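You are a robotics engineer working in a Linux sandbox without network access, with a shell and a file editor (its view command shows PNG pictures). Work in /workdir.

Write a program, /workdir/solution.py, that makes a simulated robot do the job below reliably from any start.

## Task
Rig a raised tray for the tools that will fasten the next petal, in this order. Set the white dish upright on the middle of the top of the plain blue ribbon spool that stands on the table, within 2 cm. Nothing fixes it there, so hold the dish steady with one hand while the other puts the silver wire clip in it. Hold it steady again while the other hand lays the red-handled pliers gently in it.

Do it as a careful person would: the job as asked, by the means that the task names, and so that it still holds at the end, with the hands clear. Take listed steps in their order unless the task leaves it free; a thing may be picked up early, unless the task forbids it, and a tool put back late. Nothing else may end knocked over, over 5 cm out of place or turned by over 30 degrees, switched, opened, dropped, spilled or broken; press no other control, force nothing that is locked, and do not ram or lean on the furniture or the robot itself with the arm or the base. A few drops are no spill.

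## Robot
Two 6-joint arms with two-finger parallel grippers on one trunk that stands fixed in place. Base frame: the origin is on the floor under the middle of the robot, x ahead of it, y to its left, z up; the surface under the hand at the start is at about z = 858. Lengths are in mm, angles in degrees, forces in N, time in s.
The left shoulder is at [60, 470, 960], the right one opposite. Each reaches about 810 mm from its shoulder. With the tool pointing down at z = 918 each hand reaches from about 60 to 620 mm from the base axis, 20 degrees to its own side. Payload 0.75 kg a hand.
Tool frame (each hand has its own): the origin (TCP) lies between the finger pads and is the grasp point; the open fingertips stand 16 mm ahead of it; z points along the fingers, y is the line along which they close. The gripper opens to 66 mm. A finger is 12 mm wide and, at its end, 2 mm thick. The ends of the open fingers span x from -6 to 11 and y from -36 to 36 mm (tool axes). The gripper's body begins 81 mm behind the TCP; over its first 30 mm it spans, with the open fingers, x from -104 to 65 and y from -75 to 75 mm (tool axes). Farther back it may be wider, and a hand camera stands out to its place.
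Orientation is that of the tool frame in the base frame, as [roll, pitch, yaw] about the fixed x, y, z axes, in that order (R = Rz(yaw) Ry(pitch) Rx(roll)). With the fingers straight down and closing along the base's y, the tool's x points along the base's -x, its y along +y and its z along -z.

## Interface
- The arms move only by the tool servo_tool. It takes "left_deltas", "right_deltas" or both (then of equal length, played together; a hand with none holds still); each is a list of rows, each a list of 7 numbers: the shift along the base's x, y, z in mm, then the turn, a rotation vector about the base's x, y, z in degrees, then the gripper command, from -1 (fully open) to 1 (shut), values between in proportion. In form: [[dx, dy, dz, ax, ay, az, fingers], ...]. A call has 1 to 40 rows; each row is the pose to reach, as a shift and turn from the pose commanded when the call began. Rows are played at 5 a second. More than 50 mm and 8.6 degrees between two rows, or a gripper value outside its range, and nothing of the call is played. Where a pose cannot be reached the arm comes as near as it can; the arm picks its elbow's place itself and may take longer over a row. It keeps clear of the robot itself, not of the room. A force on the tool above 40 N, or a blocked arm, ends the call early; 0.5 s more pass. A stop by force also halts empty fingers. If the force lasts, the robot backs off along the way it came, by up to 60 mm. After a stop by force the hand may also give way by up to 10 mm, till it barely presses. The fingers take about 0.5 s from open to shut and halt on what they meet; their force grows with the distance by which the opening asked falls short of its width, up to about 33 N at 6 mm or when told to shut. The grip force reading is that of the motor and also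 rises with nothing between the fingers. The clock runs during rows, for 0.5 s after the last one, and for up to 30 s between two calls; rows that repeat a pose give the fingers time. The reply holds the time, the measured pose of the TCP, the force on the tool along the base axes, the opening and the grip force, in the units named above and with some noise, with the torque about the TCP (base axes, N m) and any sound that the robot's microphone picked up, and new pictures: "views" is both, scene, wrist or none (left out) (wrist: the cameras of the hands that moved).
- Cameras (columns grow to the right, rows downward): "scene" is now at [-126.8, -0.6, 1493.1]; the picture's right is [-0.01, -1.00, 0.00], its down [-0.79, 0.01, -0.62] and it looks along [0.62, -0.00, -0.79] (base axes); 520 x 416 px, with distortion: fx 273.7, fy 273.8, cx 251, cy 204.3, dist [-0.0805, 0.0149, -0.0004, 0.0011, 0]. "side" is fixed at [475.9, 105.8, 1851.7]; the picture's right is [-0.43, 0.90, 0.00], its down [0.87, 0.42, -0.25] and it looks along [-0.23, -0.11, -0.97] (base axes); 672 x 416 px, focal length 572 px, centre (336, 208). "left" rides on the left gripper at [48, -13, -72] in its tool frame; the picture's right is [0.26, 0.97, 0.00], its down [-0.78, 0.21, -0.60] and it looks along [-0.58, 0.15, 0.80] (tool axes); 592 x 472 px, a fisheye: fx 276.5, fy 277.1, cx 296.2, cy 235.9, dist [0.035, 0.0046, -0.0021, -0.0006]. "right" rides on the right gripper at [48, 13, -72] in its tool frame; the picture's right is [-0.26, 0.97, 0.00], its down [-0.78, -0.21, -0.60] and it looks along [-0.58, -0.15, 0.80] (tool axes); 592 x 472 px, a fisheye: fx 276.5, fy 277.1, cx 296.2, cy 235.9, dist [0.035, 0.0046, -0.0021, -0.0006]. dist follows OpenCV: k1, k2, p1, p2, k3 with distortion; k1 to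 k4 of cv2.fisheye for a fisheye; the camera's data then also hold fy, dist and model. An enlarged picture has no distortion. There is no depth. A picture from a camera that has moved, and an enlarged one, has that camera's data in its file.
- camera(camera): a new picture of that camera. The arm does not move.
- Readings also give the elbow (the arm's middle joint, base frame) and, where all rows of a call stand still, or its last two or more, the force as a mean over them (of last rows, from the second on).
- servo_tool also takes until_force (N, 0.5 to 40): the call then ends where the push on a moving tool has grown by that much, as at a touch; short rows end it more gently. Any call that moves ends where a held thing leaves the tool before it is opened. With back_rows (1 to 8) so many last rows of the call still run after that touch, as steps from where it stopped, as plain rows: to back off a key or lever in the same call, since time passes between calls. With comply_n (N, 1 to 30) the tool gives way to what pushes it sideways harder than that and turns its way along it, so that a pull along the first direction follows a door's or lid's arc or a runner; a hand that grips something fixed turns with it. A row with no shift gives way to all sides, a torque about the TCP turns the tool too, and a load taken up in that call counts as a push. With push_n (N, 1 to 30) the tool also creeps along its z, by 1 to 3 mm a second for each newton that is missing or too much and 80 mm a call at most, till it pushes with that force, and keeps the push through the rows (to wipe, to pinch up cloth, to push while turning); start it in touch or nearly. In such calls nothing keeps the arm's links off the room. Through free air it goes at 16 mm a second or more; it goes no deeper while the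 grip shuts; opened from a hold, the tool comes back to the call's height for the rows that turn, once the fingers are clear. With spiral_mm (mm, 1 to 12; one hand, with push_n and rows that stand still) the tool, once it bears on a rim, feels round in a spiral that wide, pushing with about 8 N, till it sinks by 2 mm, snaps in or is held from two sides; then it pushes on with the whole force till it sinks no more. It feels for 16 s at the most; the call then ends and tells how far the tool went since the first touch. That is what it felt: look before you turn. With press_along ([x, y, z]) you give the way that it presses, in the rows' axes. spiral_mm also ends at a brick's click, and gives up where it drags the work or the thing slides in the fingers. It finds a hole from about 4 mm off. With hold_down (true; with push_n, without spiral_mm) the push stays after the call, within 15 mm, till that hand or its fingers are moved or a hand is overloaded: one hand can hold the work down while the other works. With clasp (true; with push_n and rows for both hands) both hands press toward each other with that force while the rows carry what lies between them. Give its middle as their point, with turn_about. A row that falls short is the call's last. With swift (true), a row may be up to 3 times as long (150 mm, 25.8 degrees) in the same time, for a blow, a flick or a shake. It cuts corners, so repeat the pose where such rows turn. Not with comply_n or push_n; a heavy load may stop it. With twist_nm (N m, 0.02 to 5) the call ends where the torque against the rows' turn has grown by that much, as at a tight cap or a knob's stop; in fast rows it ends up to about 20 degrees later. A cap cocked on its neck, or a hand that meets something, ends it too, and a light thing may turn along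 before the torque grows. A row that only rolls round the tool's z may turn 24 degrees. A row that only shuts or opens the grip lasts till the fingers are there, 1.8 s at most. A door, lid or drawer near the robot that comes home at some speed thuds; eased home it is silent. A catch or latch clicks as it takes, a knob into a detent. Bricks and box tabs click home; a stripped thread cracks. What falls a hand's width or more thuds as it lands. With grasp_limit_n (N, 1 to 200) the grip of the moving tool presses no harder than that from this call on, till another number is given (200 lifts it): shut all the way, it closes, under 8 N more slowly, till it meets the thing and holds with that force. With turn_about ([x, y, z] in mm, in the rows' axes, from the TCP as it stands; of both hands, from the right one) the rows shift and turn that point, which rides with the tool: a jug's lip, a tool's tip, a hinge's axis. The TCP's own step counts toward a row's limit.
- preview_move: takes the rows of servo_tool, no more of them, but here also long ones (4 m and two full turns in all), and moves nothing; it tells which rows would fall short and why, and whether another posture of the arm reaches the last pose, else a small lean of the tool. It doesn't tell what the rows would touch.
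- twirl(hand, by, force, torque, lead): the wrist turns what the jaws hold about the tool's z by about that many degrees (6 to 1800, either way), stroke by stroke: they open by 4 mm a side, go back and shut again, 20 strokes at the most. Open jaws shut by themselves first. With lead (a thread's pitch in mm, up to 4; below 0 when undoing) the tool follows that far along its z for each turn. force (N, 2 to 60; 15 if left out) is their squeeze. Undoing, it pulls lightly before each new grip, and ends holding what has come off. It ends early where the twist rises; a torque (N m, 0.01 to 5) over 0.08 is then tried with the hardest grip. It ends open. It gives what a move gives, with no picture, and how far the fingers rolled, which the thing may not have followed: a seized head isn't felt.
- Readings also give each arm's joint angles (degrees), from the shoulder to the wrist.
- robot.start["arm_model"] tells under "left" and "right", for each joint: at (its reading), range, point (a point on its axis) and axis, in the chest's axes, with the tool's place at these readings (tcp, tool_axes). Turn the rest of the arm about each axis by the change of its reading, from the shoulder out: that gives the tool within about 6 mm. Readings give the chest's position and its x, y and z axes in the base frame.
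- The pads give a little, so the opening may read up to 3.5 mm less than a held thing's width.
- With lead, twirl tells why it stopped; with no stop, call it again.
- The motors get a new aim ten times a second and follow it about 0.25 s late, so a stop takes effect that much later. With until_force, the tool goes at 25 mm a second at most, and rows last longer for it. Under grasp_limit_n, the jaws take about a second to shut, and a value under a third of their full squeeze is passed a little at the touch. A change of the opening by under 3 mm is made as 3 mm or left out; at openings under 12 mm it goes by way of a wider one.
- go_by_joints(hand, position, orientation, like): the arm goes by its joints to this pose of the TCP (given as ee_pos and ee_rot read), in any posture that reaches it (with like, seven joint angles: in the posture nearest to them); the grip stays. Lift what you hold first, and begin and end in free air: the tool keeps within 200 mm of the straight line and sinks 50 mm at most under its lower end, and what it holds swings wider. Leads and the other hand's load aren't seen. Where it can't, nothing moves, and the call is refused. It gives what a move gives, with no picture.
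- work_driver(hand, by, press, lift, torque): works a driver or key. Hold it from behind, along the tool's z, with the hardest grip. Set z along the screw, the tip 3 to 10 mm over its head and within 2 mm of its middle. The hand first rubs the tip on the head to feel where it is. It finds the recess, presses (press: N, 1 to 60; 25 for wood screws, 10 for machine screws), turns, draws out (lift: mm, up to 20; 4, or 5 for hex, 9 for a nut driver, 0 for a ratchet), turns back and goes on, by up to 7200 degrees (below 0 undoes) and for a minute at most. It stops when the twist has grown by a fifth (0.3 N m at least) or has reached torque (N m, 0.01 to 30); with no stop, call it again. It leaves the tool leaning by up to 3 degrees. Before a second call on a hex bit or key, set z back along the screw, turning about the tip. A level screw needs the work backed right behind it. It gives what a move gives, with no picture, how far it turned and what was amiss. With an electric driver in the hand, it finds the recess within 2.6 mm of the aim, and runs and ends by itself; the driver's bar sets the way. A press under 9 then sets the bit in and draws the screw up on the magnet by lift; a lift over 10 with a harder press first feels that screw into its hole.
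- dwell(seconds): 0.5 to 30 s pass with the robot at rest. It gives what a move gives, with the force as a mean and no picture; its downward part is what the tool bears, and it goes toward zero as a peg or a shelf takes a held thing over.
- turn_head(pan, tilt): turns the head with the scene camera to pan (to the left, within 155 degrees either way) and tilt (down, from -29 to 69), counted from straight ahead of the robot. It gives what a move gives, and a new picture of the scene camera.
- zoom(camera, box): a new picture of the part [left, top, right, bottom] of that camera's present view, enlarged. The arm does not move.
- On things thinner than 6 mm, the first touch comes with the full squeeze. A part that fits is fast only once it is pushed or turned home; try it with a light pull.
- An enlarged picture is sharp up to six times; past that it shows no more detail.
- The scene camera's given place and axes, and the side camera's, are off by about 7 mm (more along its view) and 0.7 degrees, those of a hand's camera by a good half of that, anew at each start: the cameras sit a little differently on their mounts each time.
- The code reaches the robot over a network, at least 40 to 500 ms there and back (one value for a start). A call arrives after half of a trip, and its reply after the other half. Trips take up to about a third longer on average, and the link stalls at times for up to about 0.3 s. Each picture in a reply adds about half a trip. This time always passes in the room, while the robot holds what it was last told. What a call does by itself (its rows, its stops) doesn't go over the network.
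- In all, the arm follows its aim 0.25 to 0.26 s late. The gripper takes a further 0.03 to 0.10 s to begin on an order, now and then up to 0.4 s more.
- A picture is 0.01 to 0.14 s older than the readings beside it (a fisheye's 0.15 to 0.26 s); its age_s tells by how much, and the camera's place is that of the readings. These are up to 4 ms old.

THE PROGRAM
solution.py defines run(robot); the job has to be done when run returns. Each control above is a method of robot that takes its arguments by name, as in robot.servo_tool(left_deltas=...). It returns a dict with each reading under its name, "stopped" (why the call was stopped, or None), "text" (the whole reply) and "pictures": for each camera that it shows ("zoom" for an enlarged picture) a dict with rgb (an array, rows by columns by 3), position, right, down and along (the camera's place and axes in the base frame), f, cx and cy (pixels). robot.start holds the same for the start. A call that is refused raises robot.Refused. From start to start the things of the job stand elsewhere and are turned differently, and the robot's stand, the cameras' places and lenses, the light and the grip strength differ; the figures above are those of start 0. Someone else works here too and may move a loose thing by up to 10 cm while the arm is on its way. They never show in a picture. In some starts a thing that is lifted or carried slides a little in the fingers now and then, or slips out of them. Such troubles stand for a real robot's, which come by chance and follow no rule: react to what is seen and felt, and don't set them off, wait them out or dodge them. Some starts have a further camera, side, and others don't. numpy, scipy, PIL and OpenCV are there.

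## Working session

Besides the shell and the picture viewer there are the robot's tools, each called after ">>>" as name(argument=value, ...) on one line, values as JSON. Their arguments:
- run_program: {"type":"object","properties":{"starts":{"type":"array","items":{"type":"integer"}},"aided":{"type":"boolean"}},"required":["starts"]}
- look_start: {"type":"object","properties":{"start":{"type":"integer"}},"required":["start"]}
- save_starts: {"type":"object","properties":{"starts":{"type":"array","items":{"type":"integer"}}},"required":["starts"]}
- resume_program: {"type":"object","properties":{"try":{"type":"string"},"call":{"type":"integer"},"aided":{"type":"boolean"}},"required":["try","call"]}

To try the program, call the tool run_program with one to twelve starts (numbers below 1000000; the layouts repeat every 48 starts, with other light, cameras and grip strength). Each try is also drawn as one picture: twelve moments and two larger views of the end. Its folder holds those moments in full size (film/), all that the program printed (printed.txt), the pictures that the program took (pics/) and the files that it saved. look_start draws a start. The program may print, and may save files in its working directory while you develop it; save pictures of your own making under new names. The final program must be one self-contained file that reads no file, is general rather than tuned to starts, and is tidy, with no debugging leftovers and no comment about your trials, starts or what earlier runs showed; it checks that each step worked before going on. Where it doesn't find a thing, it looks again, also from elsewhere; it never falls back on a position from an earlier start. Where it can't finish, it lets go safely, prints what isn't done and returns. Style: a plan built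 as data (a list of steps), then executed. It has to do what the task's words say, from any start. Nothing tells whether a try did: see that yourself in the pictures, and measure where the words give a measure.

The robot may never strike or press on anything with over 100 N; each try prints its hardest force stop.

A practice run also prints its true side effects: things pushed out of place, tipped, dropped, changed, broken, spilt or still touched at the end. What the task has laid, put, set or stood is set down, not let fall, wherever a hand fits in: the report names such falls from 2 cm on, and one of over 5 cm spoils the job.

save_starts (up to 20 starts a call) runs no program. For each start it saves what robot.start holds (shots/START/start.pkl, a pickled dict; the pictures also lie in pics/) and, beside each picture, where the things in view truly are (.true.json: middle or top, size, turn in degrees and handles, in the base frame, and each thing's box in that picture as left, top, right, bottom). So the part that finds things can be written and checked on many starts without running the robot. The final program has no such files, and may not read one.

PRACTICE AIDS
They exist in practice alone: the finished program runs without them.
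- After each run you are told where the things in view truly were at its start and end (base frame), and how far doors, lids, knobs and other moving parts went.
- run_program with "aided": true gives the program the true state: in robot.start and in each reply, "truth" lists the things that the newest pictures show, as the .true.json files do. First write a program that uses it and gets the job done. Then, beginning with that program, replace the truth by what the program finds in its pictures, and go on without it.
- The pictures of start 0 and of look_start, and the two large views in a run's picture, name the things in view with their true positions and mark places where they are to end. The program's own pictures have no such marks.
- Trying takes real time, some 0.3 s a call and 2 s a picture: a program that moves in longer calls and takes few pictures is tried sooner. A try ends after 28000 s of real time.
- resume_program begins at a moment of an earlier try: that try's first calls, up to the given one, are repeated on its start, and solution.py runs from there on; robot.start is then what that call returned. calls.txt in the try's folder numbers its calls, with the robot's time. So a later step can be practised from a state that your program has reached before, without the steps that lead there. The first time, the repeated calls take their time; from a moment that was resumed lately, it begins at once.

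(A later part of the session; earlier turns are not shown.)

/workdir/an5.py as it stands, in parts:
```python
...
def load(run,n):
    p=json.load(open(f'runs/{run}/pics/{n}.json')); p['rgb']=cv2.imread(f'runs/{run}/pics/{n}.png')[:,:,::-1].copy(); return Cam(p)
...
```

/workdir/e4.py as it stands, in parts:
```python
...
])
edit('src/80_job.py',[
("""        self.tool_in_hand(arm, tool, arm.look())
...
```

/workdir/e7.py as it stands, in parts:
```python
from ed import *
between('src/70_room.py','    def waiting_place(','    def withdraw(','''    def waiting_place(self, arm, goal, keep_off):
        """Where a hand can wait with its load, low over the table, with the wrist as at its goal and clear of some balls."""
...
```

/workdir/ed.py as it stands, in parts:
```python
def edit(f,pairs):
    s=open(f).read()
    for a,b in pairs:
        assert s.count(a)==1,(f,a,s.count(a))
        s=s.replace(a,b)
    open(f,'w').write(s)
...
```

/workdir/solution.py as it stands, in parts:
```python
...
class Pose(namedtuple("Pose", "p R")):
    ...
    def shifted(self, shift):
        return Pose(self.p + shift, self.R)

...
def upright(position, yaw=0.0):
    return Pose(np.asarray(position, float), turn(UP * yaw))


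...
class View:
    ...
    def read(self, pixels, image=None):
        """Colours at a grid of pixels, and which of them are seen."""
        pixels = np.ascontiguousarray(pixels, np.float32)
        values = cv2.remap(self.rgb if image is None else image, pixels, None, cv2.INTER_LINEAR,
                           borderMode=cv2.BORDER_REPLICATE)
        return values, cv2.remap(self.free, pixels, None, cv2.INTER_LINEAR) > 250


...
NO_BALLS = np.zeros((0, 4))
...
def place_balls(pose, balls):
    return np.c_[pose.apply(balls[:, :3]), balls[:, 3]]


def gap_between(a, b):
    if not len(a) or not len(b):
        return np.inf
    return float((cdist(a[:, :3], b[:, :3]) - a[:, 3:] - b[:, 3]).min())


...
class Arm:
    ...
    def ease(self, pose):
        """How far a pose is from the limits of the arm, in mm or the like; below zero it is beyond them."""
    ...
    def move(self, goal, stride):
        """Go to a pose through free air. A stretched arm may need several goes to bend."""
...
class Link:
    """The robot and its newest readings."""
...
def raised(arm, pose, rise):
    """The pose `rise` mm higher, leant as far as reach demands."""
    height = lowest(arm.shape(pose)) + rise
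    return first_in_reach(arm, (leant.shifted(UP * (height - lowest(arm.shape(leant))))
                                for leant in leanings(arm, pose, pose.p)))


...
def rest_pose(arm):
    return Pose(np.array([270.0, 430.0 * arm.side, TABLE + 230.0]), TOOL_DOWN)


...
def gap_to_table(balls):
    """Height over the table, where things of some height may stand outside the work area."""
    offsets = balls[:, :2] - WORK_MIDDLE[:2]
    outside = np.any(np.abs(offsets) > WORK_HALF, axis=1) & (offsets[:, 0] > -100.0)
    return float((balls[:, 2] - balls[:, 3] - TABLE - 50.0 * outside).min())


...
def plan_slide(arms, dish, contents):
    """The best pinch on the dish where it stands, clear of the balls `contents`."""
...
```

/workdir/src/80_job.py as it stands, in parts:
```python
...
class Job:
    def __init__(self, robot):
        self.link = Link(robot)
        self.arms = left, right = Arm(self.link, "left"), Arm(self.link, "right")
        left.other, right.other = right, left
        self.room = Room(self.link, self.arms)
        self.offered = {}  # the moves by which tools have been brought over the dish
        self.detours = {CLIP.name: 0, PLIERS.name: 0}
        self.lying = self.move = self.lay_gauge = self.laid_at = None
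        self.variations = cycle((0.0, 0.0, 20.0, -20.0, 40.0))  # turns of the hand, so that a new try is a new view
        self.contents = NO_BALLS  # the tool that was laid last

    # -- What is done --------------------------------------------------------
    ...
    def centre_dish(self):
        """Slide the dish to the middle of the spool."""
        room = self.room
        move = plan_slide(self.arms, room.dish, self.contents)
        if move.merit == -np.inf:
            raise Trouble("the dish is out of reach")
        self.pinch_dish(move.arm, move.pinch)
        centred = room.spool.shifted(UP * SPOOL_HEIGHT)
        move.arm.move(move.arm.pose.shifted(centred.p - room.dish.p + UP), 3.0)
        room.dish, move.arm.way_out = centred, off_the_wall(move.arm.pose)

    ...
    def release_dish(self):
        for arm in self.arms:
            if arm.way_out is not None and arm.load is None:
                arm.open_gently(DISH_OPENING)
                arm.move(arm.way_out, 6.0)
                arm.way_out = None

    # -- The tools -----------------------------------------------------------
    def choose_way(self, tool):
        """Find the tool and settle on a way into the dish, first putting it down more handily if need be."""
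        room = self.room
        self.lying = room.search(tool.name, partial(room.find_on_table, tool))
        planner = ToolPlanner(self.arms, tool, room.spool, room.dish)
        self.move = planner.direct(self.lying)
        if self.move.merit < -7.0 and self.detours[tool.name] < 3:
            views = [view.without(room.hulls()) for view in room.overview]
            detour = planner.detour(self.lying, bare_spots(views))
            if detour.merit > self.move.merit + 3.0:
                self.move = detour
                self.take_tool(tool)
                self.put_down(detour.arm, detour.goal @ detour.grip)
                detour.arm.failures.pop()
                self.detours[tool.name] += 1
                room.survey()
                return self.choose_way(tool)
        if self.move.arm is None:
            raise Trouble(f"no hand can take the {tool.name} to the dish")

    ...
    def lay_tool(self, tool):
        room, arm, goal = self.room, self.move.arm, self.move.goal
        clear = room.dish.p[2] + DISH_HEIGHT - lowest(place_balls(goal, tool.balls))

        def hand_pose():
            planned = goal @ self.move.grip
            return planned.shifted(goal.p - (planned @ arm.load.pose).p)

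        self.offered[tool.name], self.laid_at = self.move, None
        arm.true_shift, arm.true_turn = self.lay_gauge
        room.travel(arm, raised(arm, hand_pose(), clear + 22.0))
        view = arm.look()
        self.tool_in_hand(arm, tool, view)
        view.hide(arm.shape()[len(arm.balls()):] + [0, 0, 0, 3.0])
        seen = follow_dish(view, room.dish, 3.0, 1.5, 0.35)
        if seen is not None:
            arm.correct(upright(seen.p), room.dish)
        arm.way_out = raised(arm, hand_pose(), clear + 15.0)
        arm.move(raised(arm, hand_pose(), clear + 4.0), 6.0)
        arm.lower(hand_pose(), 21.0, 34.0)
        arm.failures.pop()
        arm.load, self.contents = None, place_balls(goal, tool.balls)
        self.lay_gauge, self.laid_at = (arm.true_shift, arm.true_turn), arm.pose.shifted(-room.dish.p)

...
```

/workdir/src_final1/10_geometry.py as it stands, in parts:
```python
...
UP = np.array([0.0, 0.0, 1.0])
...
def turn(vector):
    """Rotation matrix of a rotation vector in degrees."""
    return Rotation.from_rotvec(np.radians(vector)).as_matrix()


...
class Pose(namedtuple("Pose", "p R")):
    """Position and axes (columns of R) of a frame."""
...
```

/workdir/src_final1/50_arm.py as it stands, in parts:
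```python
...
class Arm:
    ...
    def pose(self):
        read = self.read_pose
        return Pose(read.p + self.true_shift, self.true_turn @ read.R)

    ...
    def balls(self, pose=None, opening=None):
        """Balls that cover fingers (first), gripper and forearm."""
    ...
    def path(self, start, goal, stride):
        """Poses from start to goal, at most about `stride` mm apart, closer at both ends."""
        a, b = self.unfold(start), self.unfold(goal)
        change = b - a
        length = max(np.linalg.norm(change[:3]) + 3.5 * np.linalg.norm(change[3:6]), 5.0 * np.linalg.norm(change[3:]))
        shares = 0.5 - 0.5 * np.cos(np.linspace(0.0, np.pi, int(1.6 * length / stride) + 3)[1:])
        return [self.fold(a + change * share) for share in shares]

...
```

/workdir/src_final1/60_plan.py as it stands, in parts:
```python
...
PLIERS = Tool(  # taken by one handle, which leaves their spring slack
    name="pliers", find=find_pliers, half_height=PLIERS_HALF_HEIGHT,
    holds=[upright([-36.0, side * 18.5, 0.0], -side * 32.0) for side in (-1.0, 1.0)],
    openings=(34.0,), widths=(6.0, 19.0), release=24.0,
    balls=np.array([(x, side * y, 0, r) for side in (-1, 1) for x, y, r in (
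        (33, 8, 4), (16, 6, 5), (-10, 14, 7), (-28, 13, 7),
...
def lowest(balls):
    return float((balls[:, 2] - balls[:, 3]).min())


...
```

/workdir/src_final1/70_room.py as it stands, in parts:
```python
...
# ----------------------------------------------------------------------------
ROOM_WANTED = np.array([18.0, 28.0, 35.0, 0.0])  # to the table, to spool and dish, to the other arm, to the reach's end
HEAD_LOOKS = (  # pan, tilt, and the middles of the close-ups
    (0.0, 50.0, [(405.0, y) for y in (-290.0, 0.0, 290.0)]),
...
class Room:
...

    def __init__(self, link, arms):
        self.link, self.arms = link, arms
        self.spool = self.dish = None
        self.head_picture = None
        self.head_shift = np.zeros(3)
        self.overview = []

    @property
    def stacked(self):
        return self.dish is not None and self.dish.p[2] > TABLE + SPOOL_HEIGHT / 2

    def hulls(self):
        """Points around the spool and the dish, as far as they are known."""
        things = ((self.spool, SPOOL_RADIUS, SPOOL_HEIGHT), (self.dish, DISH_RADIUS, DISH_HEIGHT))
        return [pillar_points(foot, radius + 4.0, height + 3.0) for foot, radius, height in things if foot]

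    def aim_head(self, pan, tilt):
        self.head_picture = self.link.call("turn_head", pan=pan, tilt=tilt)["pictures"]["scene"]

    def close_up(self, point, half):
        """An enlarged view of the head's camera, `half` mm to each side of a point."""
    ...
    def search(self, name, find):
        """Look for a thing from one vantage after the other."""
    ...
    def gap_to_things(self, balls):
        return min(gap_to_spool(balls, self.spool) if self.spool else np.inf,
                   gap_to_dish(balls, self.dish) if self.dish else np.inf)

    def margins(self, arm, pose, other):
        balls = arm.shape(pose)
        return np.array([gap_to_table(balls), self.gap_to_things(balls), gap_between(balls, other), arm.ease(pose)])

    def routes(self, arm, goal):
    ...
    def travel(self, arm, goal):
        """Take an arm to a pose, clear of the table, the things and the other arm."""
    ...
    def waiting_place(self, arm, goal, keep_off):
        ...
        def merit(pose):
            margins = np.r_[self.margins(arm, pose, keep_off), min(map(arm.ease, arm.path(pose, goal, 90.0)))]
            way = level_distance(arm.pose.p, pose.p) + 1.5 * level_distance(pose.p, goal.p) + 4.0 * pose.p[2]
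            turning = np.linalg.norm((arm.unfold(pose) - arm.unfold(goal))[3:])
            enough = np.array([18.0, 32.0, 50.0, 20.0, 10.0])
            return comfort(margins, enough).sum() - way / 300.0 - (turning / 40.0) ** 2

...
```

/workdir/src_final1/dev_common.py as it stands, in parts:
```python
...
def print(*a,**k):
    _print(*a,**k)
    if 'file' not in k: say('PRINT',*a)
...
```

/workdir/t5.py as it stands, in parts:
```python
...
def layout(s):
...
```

View /workdir/runs/026_start136/film.png

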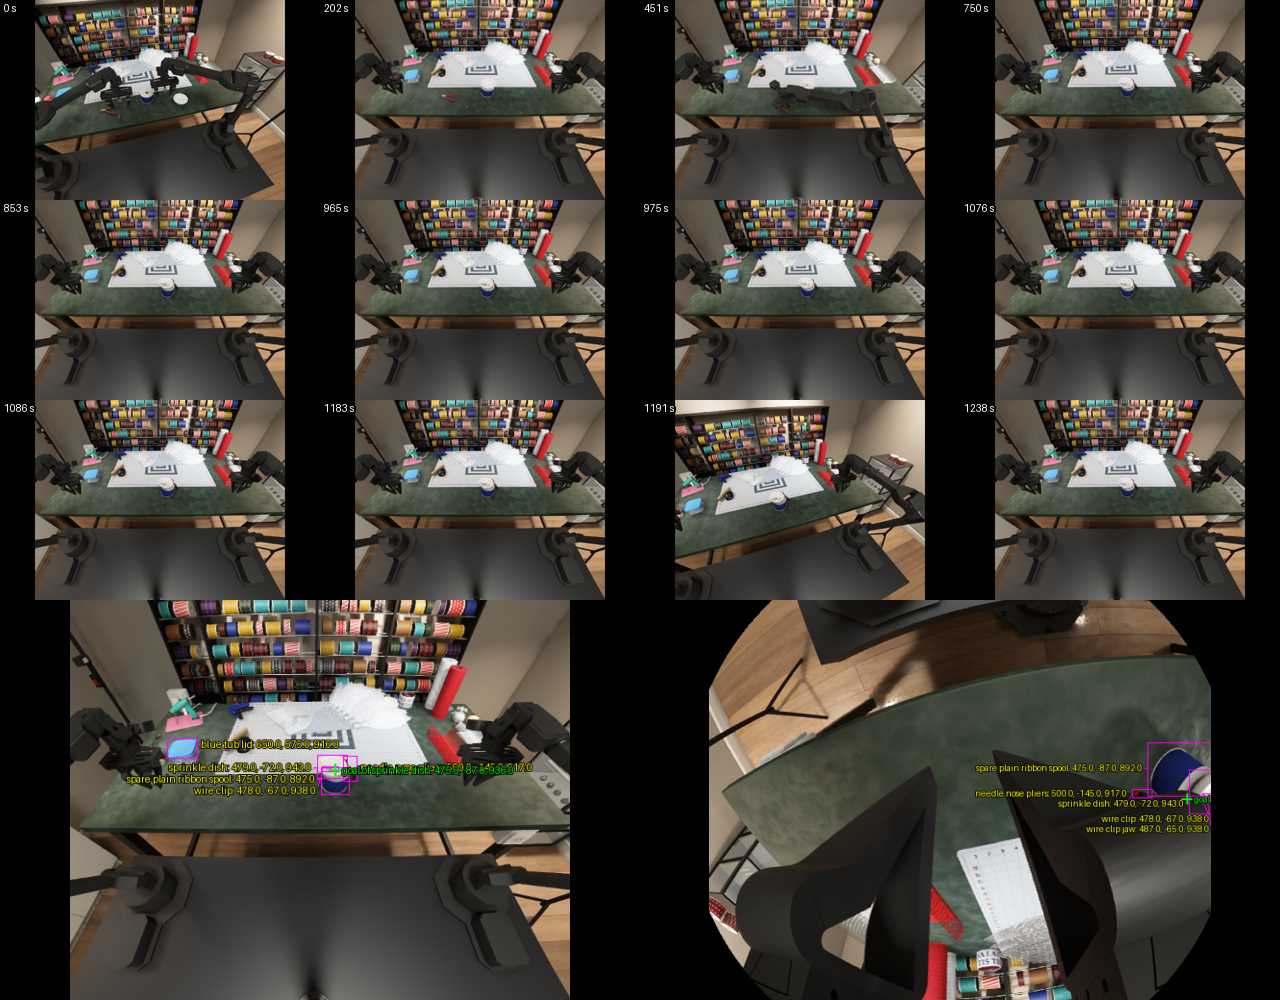

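```bash
cd /workdir && cat > p.py <<'EOF'
from ed import *
edit('src/70_room.py',[
("""ROOM_WANTED = np.array([18.0, 28.0, 35.0, 0.0])  # to the table, to spool and dish, to the other arm, to the reach's end
""","""ROOM_WANTED = np.array([18.0, 28.0, 28.0, 35.0, 0.0])  # to table, spool and dish, laid tool, other arm, reach's end
"""),
("""        self.spool = self.dish = None
""","""        self.spool = self.dish = None
        self.laid = NO_BALLS  # the tool that was laid last, measured from the dish's foot
"""),
("""    def hulls(self):
""","""    @property
    def contents(self):
        return place_balls(upright(self.dish.p), self.laid) if self.stacked else NO_BALLS

    def hulls(self):
"""),
("""        return np.array([gap_to_table(balls), self.gap_to_things(balls), gap_between(balls, other), arm.ease(pose)])
""","""        return np.array([gap_to_table(balls), self.gap_to_things(balls), gap_between(balls, self.contents),
                         gap_between(balls, other), arm.ease(pose)])
"""),
("np.array([18.0, 32.0, 50.0, 20.0, 10.0])","np.array([18.0, 32.0, 32.0, 50.0, 20.0, 10.0])"),
])
edit('src/80_job.py',[
("""        self.contents = NO_BALLS  # the tool that was laid last
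""",""),
("plan_slide(self.arms, room.dish, self.contents)","plan_slide(self.arms, room.dish, room.contents)"),
("""        self.lying = room.search(tool.name, partial(room.find_on_table, tool))
""","""        self.lying, room.laid = room.search(tool.name, partial(room.find_on_table, tool)), NO_BALLS
"""),
("""        arm.load, self.contents = None, place_balls(goal, tool.balls)
""","""        arm.load, room.laid = None, place_balls(goal.shifted(-room.dish.p), tool.balls)
"""),
("""        arm.way_out = None
        self.room.travel(arm, rest_pose(arm))

    def put_down""","""        arm.way_out = None
        arm.move(raised(arm, arm.pose, 30.0), 12.0)
        self.room.travel(arm, rest_pose(arm))

    def put_down"""),
])
EOF
python3 p.py && ./build.sh && cat dev.py && python3 - <<'EOF'
import pickle,glob
print(open('runs/029_start136/solution.py').read()[-1500:])
EOF
```

```text
1943 solution.py
import pickle,json,glob,time,sys,os
TRACE=[]
for f in sorted(glob.glob('/workdir/src/[1-9]*.py')): exec(compile(open(f).read(),f,'exec'))
np.set_printoptions(linewidth=200,suppress=True,precision=1)
from mont import mont
def lastrun(): return sorted(glob.glob('/workdir/runs/*'))[-1]
def u8(x,g=1.0): return (255*(np.clip(x,0,255)/255.)**g).astype(np.uint8)

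def looks(folder):
    """(call, arm, view, hand pose, opening) of each hand look of a run"""
    log=pickle.load(open(folder+'/log.pkl','rb'))
    if isinstance(log,dict): log=log['looks']
    files=[f for f in sorted(glob.glob(folder+'/pics/*.png')) if ('_left' in f or '_right' in f) and '/000_' not in f]
    out=[]
    for (n,arm,vp,free,hp,w),f in zip(log,files):
        assert arm in f,(arm,f)
        d=json.load(open(f[:-4]+'.json')); d['rgb']=cv2.imread(f)[:,:,::-1].copy()
        d=fixpic(d)
        v=View(d); v.pose=Pose(*vp); v.free=(np.unpackbits(free)[:v.free.size].reshape(v.free.shape)*255).astype(np.uint8)
        out.append((n,arm,v,Pose(*hp),w))
    return out
def fixpic(d): return d

def zooms(folder):
    log=pickle.load(open(folder+'/log.pkl','rb'))['zooms']
    files=sorted(glob.glob(folder+'/pics/*_zoom.png')); out=[]
    for (n,vp,free,T),f in zip(log,files):
        d=json.load(open(f[:-4]+'.json')); d['rgb']=cv2.imread(f)[:,:,::-1].copy()
        v=View(d); v.pose=Pose(*vp); v.free=(np.unpackbits(free)[:v.free.size].reshape(v.free.shape)*255).astype(np.uint8)
        out.append((n,v,T))
    return out
def run(robot):
    r = robot.camera(camera="right")
    robot.camera(camera="left")
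    r2 = robot.camera(camera="scene")
    for k in ("left", "right"):
        print(k, r[k + "_ee_pos"], r[k + "_ee_rot"], r[k + "_grip_width"])
    p = r2["pictures"]["scene"]
    robot.zoom(camera="scene", box=[230, 130, 350, 230])
```

```bash
cd /workdir && for r in 027 028 029 030; do echo == $r; cat runs/${r}_start136/printed.txt | tail -8; tail -3 runs/${r}_start136/calls.txt; ls runs/${r}_start136/pics | tail -5; done
```

```text
== 027
  File "<frozen runpy>", line 203, in _run_module_as_main
  File "<frozen runpy>", line 88, in _run_code
  File "solution.py", line 6, in run
    print(k, r[k + "_ee_pos"], r[k + "_ee_rot"], r[k + "_grip_width"])
             ~^^^^^^^^^^^^^^^
KeyError: 'left_ee_pos'
210 530.0 s camera
211 530.1 s camera
212 530.3 s camera
249_right.png
250_left.json
250_left.png
251_scene.json
251_scene.png
== 028
  File "<frozen runpy>", line 203, in _run_module_as_main
  File "<frozen runpy>", line 88, in _run_code
  File "solution.py", line 6, in run
    print(k, r[k + "_ee_pos"], r[k + "_ee_rot"], r[k + "_grip_width"])
             ~^^^^^^^^^^^^^^^
KeyError: 'left_ee_pos'
212 534.8 s camera
213 535.0 s camera
214 535.2 s camera
252_right.png
253_left.json
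253_left.png
254_scene.json
254_scene.png
== 029
  File "<frozen runpy>", line 203, in _run_module_as_main
  File "<frozen runpy>", line 88, in _run_code
  File "solution.py", line 6, in run
    print(k, r[k + "_ee_pos"], r[k + "_ee_rot"], r[k + "_grip_width"])
             ~^^^^^^^^^^^^^^^
KeyError: 'left_ee_pos'
213 537.0 s camera
214 537.2 s camera
215 537.4 s camera
253_right.png
254_left.json
254_left.png
255_scene.json
255_scene.png
== 030
  File "<frozen runpy>", line 203, in _run_module_as_main
  File "<frozen runpy>", line 88, in _run_code
  File "solution.py", line 6, in run
    print(k, r[k + "_ee_pos"], r[k + "_ee_rot"], r[k + "_grip_width"])
             ~^^^^^^^^^^^^^^^
KeyError: 'left_ee_pos'
214 545.7 s camera
215 545.9 s camera
216 546.1 s camera
254_right.png
255_left.json
255_left.png
256_scene.json
256_scene.png
```

>>> run_program(starts=[136,88], aided=true)

```text
start 136: the program ran to its end; ended at 617 s after 238 calls; force stops 0; side effects: none; picture: runs/031_start136/film.png
truly, at the start (base frame, mm): sprinkle dish middle [388.0, -332.0, 875.0], turned 54.0 degrees; spare plain ribbon spool middle [475.0, -88.0, 892.0], turned -55.0 degrees; wire clip middle [340.0, 126.0, 863.0], turned 164.0 degrees; needle nose pliers middle [412.0, 219.0, 864.0], turned 69.0 degrees; wire clip jaw middle [339.0, 135.0, 863.0], turned to -0.0 degrees (shut 0.0, open 30.0); pliers handle middle [446.0, 196.0, 864.0], turned to -0.0 degrees (shut 0.0, open 17.0)
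truly, at the end (base frame, mm): sprinkle dish middle [475.0, -82.0, 943.0], turned 45.0 degrees; spare plain ribbon spool middle [475.0, -88.0, 892.0], turned -55.0 degrees; wire clip middle [467.0, -84.0, 938.0], turned 104.0 degrees; needle nose pliers middle [459.0, -67.0, 959.0], turned -12.0 degrees; pliers handle middle [443.0, -105.0, 963.0], turned to -0.0 degrees (shut 0.0, open 17.0); wire clip jaw middle [474.0, -79.0, 938.0], turned to -0.0 degrees (shut 0.0, open 30.0); blue tub lid middle [650.0, 575.0, 916.0], turned -82.0 degrees
truly, parts that move: wire clip jaw turns from 0 (shut) to 30 (open) degrees: -0 at the start, -0 to 3.1 on the way, -0 at the end; pliers handle turns from 0 (shut) to 17 (open) degrees: -0 at the start, -0 to -0 on the way, -0 at the end; left mouse button slides from 0 (shut) to 1 (open) mm: -0 at the start, -0 to -0 on the way, -0 at the end; right mouse button slides from 0 (shut) to 1 (open) mm: -0 at the start, -0 to -0 on the way, -0 at the end; scroll wheel turns from 0 (shut) to 360 (open) degrees: 0 at the start, 0 to 0 on the way, 0 at the end
Trouble: the fingers do not get round the clip.
Done: the dish stands on the spool with the clip and the pliers in it.

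start 88: the program ran to its end; ended at 589 s after 226 calls; force stops 0; side effects: none; picture: runs/031_start88/film.png
truly, at the start (base frame, mm): sprinkle dish middle [388.0, -332.0, 875.0], turned 54.0 degrees; spare plain ribbon spool middle [475.0, -88.0, 892.0], turned -55.0 degrees; wire clip middle [340.0, 126.0, 863.0], turned 164.0 degrees; needle nose pliers middle [412.0, 219.0, 864.0], turned 69.0 degrees; wire clip jaw middle [339.0, 135.0, 863.0], turned to -0.0 degrees (shut 0.0, open 30.0); pliers handle middle [446.0, 196.0, 864.0], turned to -0.0 degrees (shut 0.0, open 17.0)
truly, at the end (base frame, mm): sprinkle dish middle [478.0, -94.0, 943.0], turned 60.0 degrees; spare plain ribbon spool middle [475.0, -88.0, 892.0], turned -55.0 degrees; wire clip middle [473.0, -95.0, 938.0], turned 86.0 degrees; needle nose pliers middle [484.0, -121.0, 958.0], turned 134.0 degrees; wire clip jaw middle [481.0, -92.0, 938.0], turned to -0.0 degrees (shut 0.0, open 30.0); pliers handle middle [518.0, -99.0, 963.0], turned to -0.0 degrees (shut 0.0, open 17.0)
truly, parts that move: wire clip jaw turns from 0 (shut) to 30 (open) degrees: -0 at the start, -0 to -0 on the way, -0 at the end; pliers handle turns from 0 (shut) to 17 (open) degrees: -0 at the start, -0 to -0 on the way, -0 at the end; left mouse button slides from 0 (shut) to 1 (open) mm: -0 at the start, -0 to -0 on the way, -0 at the end; right mouse button slides from 0 (shut) to 1 (open) mm: -0 at the start, -0 to -0 on the way, -0 at the end; scroll wheel turns from 0 (shut) to 360 (open) degrees: 0 at the start, 0 to 0 on the way, 0 at the end
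Done: the dish stands on the spool with the clip and the pliers in it.
```

```bash
cd /workdir && python3 rep.py 031 && awk '/> lay_tool pliers/{f=1} f' runs/031_start88/dev.txt | cut -c1-200 | head -60; grep -n "direct\|detour" runs/031_start88/dev.txt runs/031_start136/dev.txt| cut -c1-220
```

```text
031_start136 615 s [6: off 259.3 true 259] take_dish w2.7 [48: off 2.7 true 2] take_tool clip w9.7 put_down left [80: off 2.1 true 2] take_tool clip 
   107 PRINT Trouble: the fingers do not get round the clip.
   [116: off 2.4 true 2] take_tool clip w9.2 w8.1 [177: off 6.2 true 5] take_tool pliers w11.9 w2.7 [235: off 5.9 true 6] 
   238 PRINT Done: the dish stands on the spool with the clip and the pliers in it.
031_start88 586 s [6: off 258.9 true 259] take_dish w2.2 [48: off 1.7 true 2] take_tool clip w10.4 put_down left [80: off 1.7 true 2] take_tool clip w9.4 w3.2 [136: off 5.5 true 6] take_tool pliers w15.8 put_down left [165: off 5.5 true 6] take_tool pliers w13.0 w3.2 [223: off 5.6 true 7] 
   226 PRINT Done: the dish stands on the spool with the clip and the pliers in it.
197   526 > lay_tool pliers
198   528       TRUE pliers (438.0, -202.0, 923.0) 130.0 18
198   528     move right by 24/1 to [ 447.1 -213.2  941.4] err [-0.1 -0.3  0.3] 0.5 ease 77 slack 157 w 12.6
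199   531       TRUE pliers (441.0, -200.0, 1013.0) 130.0 18
199   531     move right by 92/1 to [ 447.1 -213.2 1034.1] err [ 3.5  1.  -1.9] 0.5 ease 74 slack 112 w 12.6
200   534       TRUE pliers (491.0, -122.0, 1016.0) 134.0 19
200   534     move right by 94/4 to [ 499.9 -132.4 1034.1] err [ 2. -2.  1.] 0.3 ease 20 slack 37 w 12.6
201   535       TRUE pliers (489.0, -118.0, 1001.0) 134.0 18
201   535     move right by 13/0 to [ 499.9 -132.4 1022.4] err [-0.3  1.9 -2.5] 0.3 ease 23 slack 43 w 12.6
202   535     look right <[ 499.6 -130.5 1019.9] y115 t164.3> w 12.6
202   535     fit_pliers = (<[483.  -86.3 986.2] y141 t32.2>, 0.95) 
202   535       outline (<[482.3 -91.3 926.3] y0 t1.4>, 0.79)
202   535       outline (<[482.1 -91.3 925.8] y0 t1.6>, 0.73)
202   535     follow_dish = <[482.3 -91.3 926.3] y0 t1.4> 
202   535     correct right seen-true [-0.7 -0.8  0.3] tilt 0.0 now [4.6 6.4 2.6] [-3.3 -0.6 -0.9]
203   538       TRUE pliers (485.0, -121.0, 992.0) 134.0 18
203   538     move right by 10/0 to [ 497.8 -133.6 1010.6] err [-1.4  0.9 -0.7] 0.1 ease 29 slack 52 w 12.6
204   540       TRUE pliers (485.0, -122.0, 983.0) 134.0 18
204   540     move right by 7/0 to [ 497.8 -133.6 1003.2] err [-1.1  0.2 -2.1] 0.2 ease 31 slack 56 w 12.6
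205   542       TRUE pliers (485.0, -123.0, 967.0) 134.0 18
206   544       TRUE pliers (485.0, -122.0, 960.0) 134.0 18
207   547       TRUE dish (478.0, -94.0, 943.0) 60.0 1
207   547       TRUE clip (473.0, -95.0, 939.0) 86.0 1
207   547       TRUE pliers (486.0, -121.0, 960.0) 134.0 18
208   549       TRUE pliers (486.0, -120.0, 959.0) 134.0 18
208   549     feel right lim 34.0 drift [0.1 1.5] 0.0/7 15.5/5 23.1/8 23.3/13 23.4/6
208   549     -> True
208   549 > release_tool pliers
209   550       TRUE dish (478.0, -94.0, 943.0) 60.0 0
209   550       TRUE clip (473.0, -95.0, 939.0) 86.0 0
209   550       TRUE pliers (484.0, -122.0, 960.0) 134.0 18
210   553       TRUE pliers (484.0, -122.0, 958.0) 134.0 23
211   556       TRUE pliers (484.0, -121.0, 958.0) 134.0 23
211   556     move right by 43/0 to [ 497.8 -133.6 1021.6] err [2.6 0.7 2. ] 0.3 ease 26 slack 44 w 24.8
212   559     move right by 30/0 to [ 500.4 -132.9 1053.6] err [ 0.4  0.9 -3.4] 0.3 ease 14 slack 30 w 24.8
213   564     move right by 379/67 to [ 270. -430. 1088.] err [-2.2 -0.6 -1.3] 1.7 ease 51 slack 221 w 24.8
213   564 > release_dish
215   568       TRUE clip (473.0, -95.0, 938.0) 86.0 0
215   568       TRUE pliers (484.0, -121.0, 958.0) 134.0 22
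216   572     move left by 46/1 to [481.4 -27.9 998.2] err [  1.2   0.3 -11.4] 1.1 ease 23 slack 43 w 28.4
216   572 > survey
218   585     move left by 515/169 to [ 270.  430. 1088.] err [-1.  -0.4  8.2] 3.5 ease 54 slack 206 w 28.4
223   586       outline (<[481.6 -88.3 925.1] y0 t0.8>, 0.45)
223   586       outline (<[480.1 -91.3 927.4] y0 t0.3>, 0.90)
223   586     follow_dish = <[480.1 -91.3 927.4] y0 t0.3> 
223   586       outline (<[490.5 -90.  847.5] y0 t0.9>, 0.55)
223   586       outline (<[481.  -86.6 856.3] y-0 t0.3>, 0.79)
223   586     follow_spool_under = <[481.  -86.6 856.3] y-0 t0.3> 
223   586   spool <[479.5 -86.3 858. ] y0 t0.0> dish <[481.7 -91.5 926. ] y0 t0.0> off 5.6 head [-4.6  0.7  4.9]
224   586     shows_pliers_in = True 
225   586     shows_pliers_in = True 
226   586     fit_pliers = (<[483.3 -95.6 948.5] y147 t17.5>, 0.90) 
226   586     fit_pliers = (<[472.4 -96.  963.5] y152 t3.0>, 0.85) 
226   586 PRINT Done: the dish stands on the spool with the clip and the pliers in it.
runs/031_start88/dev.txt:129: 48   103     direct = Move(-12.9 left z=[-0.67, 0.0, -0.74] f1 goal=<[479.7 -84.4 935.5] y120 t0.0> [264.0, 0.0, 18.0]) (6.3s)
runs/031_start88/dev.txt:130: 48   103     detour = Move(-3.2 left z=[0.0, 0.0, -1.0] f0 goal=<[336.   76.  863.5] y20 t0.0> None) (6.8s)
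runs/031_start88/dev.txt:183: 80   205     direct = Move(-4.4 right z=[0.36, 0.17, -0.92] f0 goal=<[479.7 -84.4 935.5] y84 t0.0> [72.0, 0.0, 35.0]) (8.3s)
runs/031_start88/dev.txt:297:137   366     direct = Move(-11.6 left z=[0.57, -0.35, -0.74] f1 goal=<[485.  -90.5 948.5] y0 t20.1> [288.0, 0.0, 0.0]) 
runs/031_start88/dev.txt:298:137   366     detour = Move(-2.7 left z=[0.0, 0.0, -1.0] f1 goal=<[367.  137.1 864.5] y120 t0.0> None) (6.5s)
runs/031_start88/dev.txt:348:165   438     direct = Move(-2.4 right z=[0.4, -0.25, -0.88] f1 goal=<[481.4 -89.4 948.5] y144 t17.5> [72.0, 0.0, 35.0]) 
runs/031_start136/dev.txt:123: 48    99     direct = Move(-9.4 right z=[-0.46, -0.33, -0.83] f1 goal=<[468.6 -90.6 935.5] y-84 t12.0> [72.0, 0.0, 35.0]) (6.7s)
runs/031_start136/dev.txt:124: 48    99     detour = Move(-3.2 left z=[0.0, 0.0, -1.0] f0 goal=<[336.   76.  863.5] y40 t0.0> None) (6.4s)
runs/031_start136/dev.txt:174: 80   200     direct = Move(-4.3 right z=[0.36, 0.17, -0.92] f0 goal=<[468.5 -90.6 935.5] y84 t0.0> [72.0, 0.0, 35.0]) (8.0s)
runs/031_start136/dev.txt:237:116   278     direct = Move(-5.2 right z=[0.36, 0.0, -0.93] f1 goal=<[468.5 -90.5 935.5] y108 t0.0> [84.0, 0.0, 35.0]) (8.0s)
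runs/031_start136/dev.txt:358:178   471     direct = Move(-3.7 left z=[0.49, -0.3, -0.82] f1 goal=<[470.2 -85.1 948.5] y0 t20.1> [288.0, 0.0, 0.0]) 
```

```bash
cd /workdir && cat > t18.py <<'EOF'
from t15 import *
left,right,sp,di,cl,pl=layout(40)
log=pickle.load(open('runs/031_start88/log.pkl','rb'))
calls={c[0]:c for c in log['calls']}
cont=place_balls(Pose(np.array([483.3,-91.5,948.5]),turn(UP*144)@turn([0,17.5,0])),PLIERS.balls)
right.true_shift=np.array([4.6,6.4,2.6]); right.true_turn=turn([-3.3,-0.6,-0.9])
for n in (211,212):
    right.link.readings.update(calls[n][2])
    print(n,right.pose.p,[round(gap_between(right.balls(p),cont)) for p in right.path(right.pose,rest_pose(right),30.)][:16])
    print('   tip',[round(lowest(right.balls(p))) for p in right.path(right.pose,rest_pose(right),30.)][:16], 'top',(cont[:,2]+cont[:,3]).max())
EOF
python3 t18.py
```

```text
211 [ 500.4 -132.9 1023.6] [39, 41, 42, 44, 50, 61, 78, 98, 121, 146, 172, 198, 224, 249, 273, 295]
   tip [1006, 1007, 1008, 1010, 1012, 1015, 1018, 1022, 1026, 1031, 1035, 1040, 1045, 1049, 1054, 1058] top 977.9550523613333
212 [ 500.8 -132.  1050.2] [64, 65, 67, 68, 72, 80, 93, 110, 130, 153, 177, 203, 228, 252, 275, 296]
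   tip [1032, 1033, 1033, 1034, 1036, 1037, 1039, 1041, 1043, 1046, 1049, 1052, 1054, 1057, 1060, 1063] top 977.9550523613333
```

```bash
cd /workdir && cat > probe.py <<'EOF'

def run(robot):
    link=Link(robot); link.readings.update(robot.dwell(seconds=0.5))
    import pickle
    print(sorted(robot.start.keys()))
    def tr():
        r=robot.camera(camera='scene')
        return [(t['name'][:8],t['centre'],t['yaw'],t['tilt']) for t in r.get('truth') or [] if t['name'] in ('needle nose pliers','sprinkle dish')]
    print({k:v for k,v in link.readings.items() if k not in ('pictures','truth','text','arm_model')})
    print(tr())
    pickle.dump({k:v for k,v in link.readings.items() if k not in ('pictures','truth')},open('state.pkl','wb'))
EOF
cat src/[1-9]*.py probe.py > solution.py
```

```text
(no output)
```

>>> resume_program(try="026_start136", call=212, aided=true)

```text
start 136: the program ran to its end; ended at 538 s after 2 calls; force stops 0; side effects: dish is still touched; picture: runs/032_start136/film.png
truly, at the start (base frame, mm): sprinkle dish middle [388.0, -332.0, 875.0], turned 54.0 degrees; spare plain ribbon spool middle [475.0, -88.0, 892.0], turned -55.0 degrees; wire clip middle [340.0, 126.0, 863.0], turned 164.0 degrees; needle nose pliers middle [412.0, 219.0, 864.0], turned 69.0 degrees; wire clip jaw middle [339.0, 135.0, 863.0], turned to -0.0 degrees (shut 0.0, open 30.0); pliers handle middle [446.0, 196.0, 864.0], turned to -0.0 degrees (shut 0.0, open 17.0)
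truly, at the end (base frame, mm): sprinkle dish middle [477.0, -83.0, 943.0], turned 55.0 degrees; spare plain ribbon spool middle [475.0, -88.0, 892.0], turned -55.0 degrees; needle nose pliers middle [493.0, -103.0, 958.0], turned 146.0 degrees; wire clip jaw middle [484.0, -75.0, 940.0], turned to -0.0 degrees (shut 0.0, open 30.0); pliers handle middle [521.0, -73.0, 967.0], turned to -0.0 degrees (shut 0.0, open 17.0); cutting mat middle [850.0, -50.0, 859.0], turned -90.0 degrees; zip tie middle [874.0, -144.0, 888.0]; left mouse button middle [697.0, 305.0, 884.0], slid to -0.0 (shut 0.0, open 1.0); right mouse button middle [694.0, 333.0, 884.0], slid to -0.0 (shut 0.0, open 1.0); computer mouse middle [724.0, 322.0, 878.0], turned -84.0 degrees; mesh petal middle [872.0, -336.0, 884.0], its own corners [[875.0, -257.0, 879.0], [861.0, -410.0, 889.0], [871.0, -411.0, 895.0], [882.0, -258.0, 880.0]], 61% lying open
truly, parts that move: wire clip jaw turns from 0 (shut) to 30 (open) degrees: -0 at the start, -0 to -0 on the way, -0 at the end; pliers handle turns from 0 (shut) to 17 (open) degrees: -0 at the start, -0 to -0 on the way, -0 at the end; left mouse button slides from 0 (shut) to 1 (open) mm: -0 at the start, -0 to -0 on the way, -0 at the end; right mouse button slides from 0 (shut) to 1 (open) mm: -0 at the start, -0 to -0 on the way, -0 at the end
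['arm_model', 'chest axes', 'chest position', 'head pan, tilt', 'left_ee_pos', 'left_ee_rot', 'left_elbow', 'left_ft_force', 'left_ft_torque', 'left_grip_width', 'left_gripper_force', 'left_joint angles', 'pictures', "right joints allow a turn about the tool's z of", 'right_ee_pos', 'right_ee_rot', 'right_elbow', 'right_ft_force', 'right_ft_torque', 'right_grip_width', 'right_gripper_force', 'right_joint angles', 'stopped', 'text', 'time_s', 'truth']
{'stopped': None, 'time_s': 538.0, 'left_ee_pos': [481.4, -47.2, 958.6], 'left_ee_rot': [157.3, -35.9, -7.1], 'left_ft_force': [-0.1, 1.7, -0.8], 'left_ft_torque': [-0.12, 0.12, 0.06], 'left_grip_width': 4.3, 'left_gripper_force': 33.1, 'left_joint angles': [52.9, 40.2, 0.0, 58.0, -10.4, 41.1, -136.3], 'left_elbow': [204.0, 279.0, 1151.0], 'right_ee_pos': [499.6, -122.4, 986.7], 'right_ee_rot': [-161.8, 17.0, -46.1], 'right_ft_force': [-18.2, -11.1, -5.1], 'right_ft_torque': [0.2, -0.33, -0.13], 'right_grip_width': 24.6, 'right_gripper_force': 0.0, 'right_joint angles': [31.4, 31.6, 0.0, 61.5, 20.7, 72.9, -103.4], 'right_elbow': [237.2, -362.0, 1183.9], "right joints allow a turn about the tool's z of": [270.0, -70.0], 'chest position': [0.0, -0.1, 959.9], 'chest axes': [[1.0, 0.0, 0.0], [0.0, 1.0, 0.0], [0.0, 0.0, 1.0]], 'head pan, tilt': [0.0, 49.9], 'left_mean force': [-0.61, 0.62, 0.31], 'right_mean force': [-19.85, -11.5, -5.79]}
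[('sprinkle', [477.0, -83.0, 943.0], 55.0, 2), ('needle n', [493.0, -103.0, 958.0], 146.0, 23)]
```

```bash
cd /workdir && python3 - <<'EOF'
import json,glob
for r in ('027','028','029','030'):
    f=sorted(glob.glob(f'runs/{r}_start136/pics/*_right.json'))[-1]; d=json.load(open(f)); print(r,f[-14:],{k:d[k] for k in d if k in('position','along')})
fs=sorted(glob.glob('runs/026_start136/pics/*_right.json'))
for f in fs:
    d=json.load(open(f)); print(f[-14:],d['position'],d['along'],d.get('time_s'))
EOF
sed -n 186,214p runs/026_start136/calls.txt | tr '\n' ';'; ls runs/032_start136 runs/029_start136/pics | tail -22
```

```text
027 249_right.json {'position': [520.0, -190.7, 1022.8], 'along': [-0.2349, 0.8342, -0.499]}
028 252_right.json {'position': [519.9, -190.8, 1023.0], 'along': [-0.2357, 0.8353, -0.4967]}
029 253_right.json {'position': [519.2, -193.8, 1034.1], 'along': [-0.2418, 0.8218, -0.5159]}
030 254_right.json {'position': [225.6, -414.7, 1157.9], 'along': [0.5735, -0.1568, -0.804]}
000_right.json [262.8, -156.7, 1121.6] [0.5709, -0.1583, -0.8056] None
018_right.json [394.1, -199.5, 1057.7] [0.755, 0.4985, -0.4261] None
020_right.json [338.3, -140.7, 1054.1] [0.7675, 0.4956, -0.4066] None
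027_right.json [301.2, -383.3, 1023.5] [0.5855, -0.1258, -0.8009] None
029_right.json [302.8, -384.3, 987.8] [0.6013, -0.1175, -0.7904] None
037_right.json [312.5, -372.4, 983.5] [0.6172, -0.1148, -0.7784] None
044_right.json [396.6, -122.8, 1047.7] [0.6094, -0.1379, -0.7808] None
048_right.json [393.3, -126.3, 1032.6] [0.6331, -0.1136, -0.7657] None
107_right.json [465.6, -184.3, 1077.9] [0.1477, 0.8727, -0.4654] None
111_right.json [285.4, 27.4, 987.2] [0.6243, 0.5401, -0.5643] None
114_right.json [286.8, 28.5, 963.7] [0.6301, 0.5515, -0.5466] None
120_right.json [287.4, 28.7, 931.0] [0.632, 0.5556, -0.5402] None
122_right.json [277.1, 21.3, 951.5] [0.6225, 0.5481, -0.5586] None
128_right.json [276.3, 21.1, 931.2] [0.6328, 0.5541, -0.5408] None
135_right.json [276.6, 21.7, 957.2] [0.6293, 0.546, -0.553] None
153_right.json [466.6, -164.4, 1045.4] [0.1376, 0.8531, -0.5033] None
209_right.json [486.1, -176.3, 1080.6] [-0.2591, 0.819, -0.5121] None
211_right.json [249.8, 48.3, 981.9] [0.6974, 0.559, -0.4485] None
215_right.json [250.2, 45.8, 948.5] [0.6889, 0.571, -0.4467] None
220_right.json [250.9, 44.7, 917.4] [0.6943, 0.5841, -0.4204] None
223_right.json [252.6, 44.8, 941.6] [0.6898, 0.5788, -0.435] None
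242_right.json [517.6, -196.9, 1055.0] [-0.2367, 0.8259, -0.5117] None
267_right.json [467.7, -85.4, 1108.7] [0.142, -0.3651, -0.9201] None
270_right.json [461.4, -198.1, 1023.4] [-0.1461, -0.1373, -0.9797] None
273_right.json [462.7, -194.8, 997.1] [-0.1546, -0.1339, -0.9789] None
279_right.json [460.2, -193.4, 961.0] [-0.1474, -0.1276, -0.9808] None
282_right.json [461.3, -192.0, 988.4] [-0.1509, -0.1328, -0.9796] None
299_right.json [484.8, -99.7, 1100.2] [0.1247, -0.321, -0.9389] None
344_right.json [284.6, -308.7, 1085.6] [0.6213, 0.3098, -0.7198] None
346_right.json [447.6, -297.0, 1086.5] [0.6819, 0.1744, -0.7103] None
377_right.json [284.3, -309.0, 1084.8] [0.6227, 0.3131, -0.717] None
379_right.json [447.7, -295.4, 1086.7] [0.6876, 0.1693, -0.706] None
410_right.json [282.7, -309.9, 1083.7] [0.6295, 0.3152, -0.7101] None
412_right.json [448.6, -295.6, 1087.7] [0.6781, 0.1702, -0.715] None
443_right.json [283.0, -307.9, 1085.2] [0.6226, 0.3142, -0.7167] None
445_right.json [449.5, -297.0, 1085.7] [0.6839, 0.1661, -0.7104] None
476_right.json [282.8, -308.6, 1084.7] [0.6279, 0.3096, -0.7141] None
478_right.json [449.6, -297.3, 1087.0] [0.6822, 0.1729, -0.7104] None
509_right.json [282.9, -308.6, 1084.7] [0.6249, 0.3106, -0.7162] None
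511_right.json [448.9, -297.0, 1085.9] [0.6848, 0.1711, -0.7083] None
513_right.json [449.1, -137.8, 1074.8] [0.6796, 0.4231, -0.5993] None
515_right.json [313.6, -105.6, 1082.4] [0.5018, 0.5178, -0.6929] None
546_right.json [283.8, -307.4, 1084.5] [0.6214, 0.3106, -0.7192] None
548_right.json [448.7, -296.4, 1086.4] [0.6811, 0.1717, -0.7119] None
579_right.json [282.6, -306.6, 1083.8] [0.6214, 0.3138, -0.7179] None
581_right.json [449.4, -298.5, 1086.7] [0.6851, 0.1714, -0.7081] None
612_right.json [283.4, -307.4, 1083.5] [0.6286, 0.3125, -0.7122] None
614_right.json [448.1, -298.3, 1087.0] [0.6816, 0.1702, -0.7117] None
645_right.json [281.9, -308.7, 1084.1] [0.6268, 0.3116, -0.7142] None
647_right.json [448.5, -297.3, 1086.2] [0.6849, 0.1722, -0.7079] None
186 468.0 s servo_tool;187 470.4 s servo_tool;188 470.6 s camera;189 479.7 s servo_tool;190 481.3 s servo_tool;191 482.7 s servo_tool;192 491.4 s servo_tool;193 495.9 s servo_tool;194 496.0 s camera;195 499.4 s servo_tool;196 499.5 s camera;197 501.8 s servo_tool;198 503.2 s servo_tool;199 504.4 s servo_tool;200 507.1 s servo_tool;201 507.9 s servo_tool;202 512.8 s servo_tool;203 515.6 s servo_tool;204 519.9 s servo_tool;205 520.0 s camera;206 523.3 s servo_tool;207 525.1 s servo_tool;208 527.4 s servo_tool;209 529.8 s servo_tool;210 530.7 s servo_tool;211 534.7 s servo_tool;212 536.9 s servo_tool;213 545.6 s servo_tool;214 546.4 s servo_tool;runs/029_start136/pics:
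253_right.json
253_right.png
254_left.json
254_left.png
255_scene.json
255_scene.png

runs/032_start136:
calls.txt
film
film.png
pics
printed.txt
solution.py
state.pkl
```

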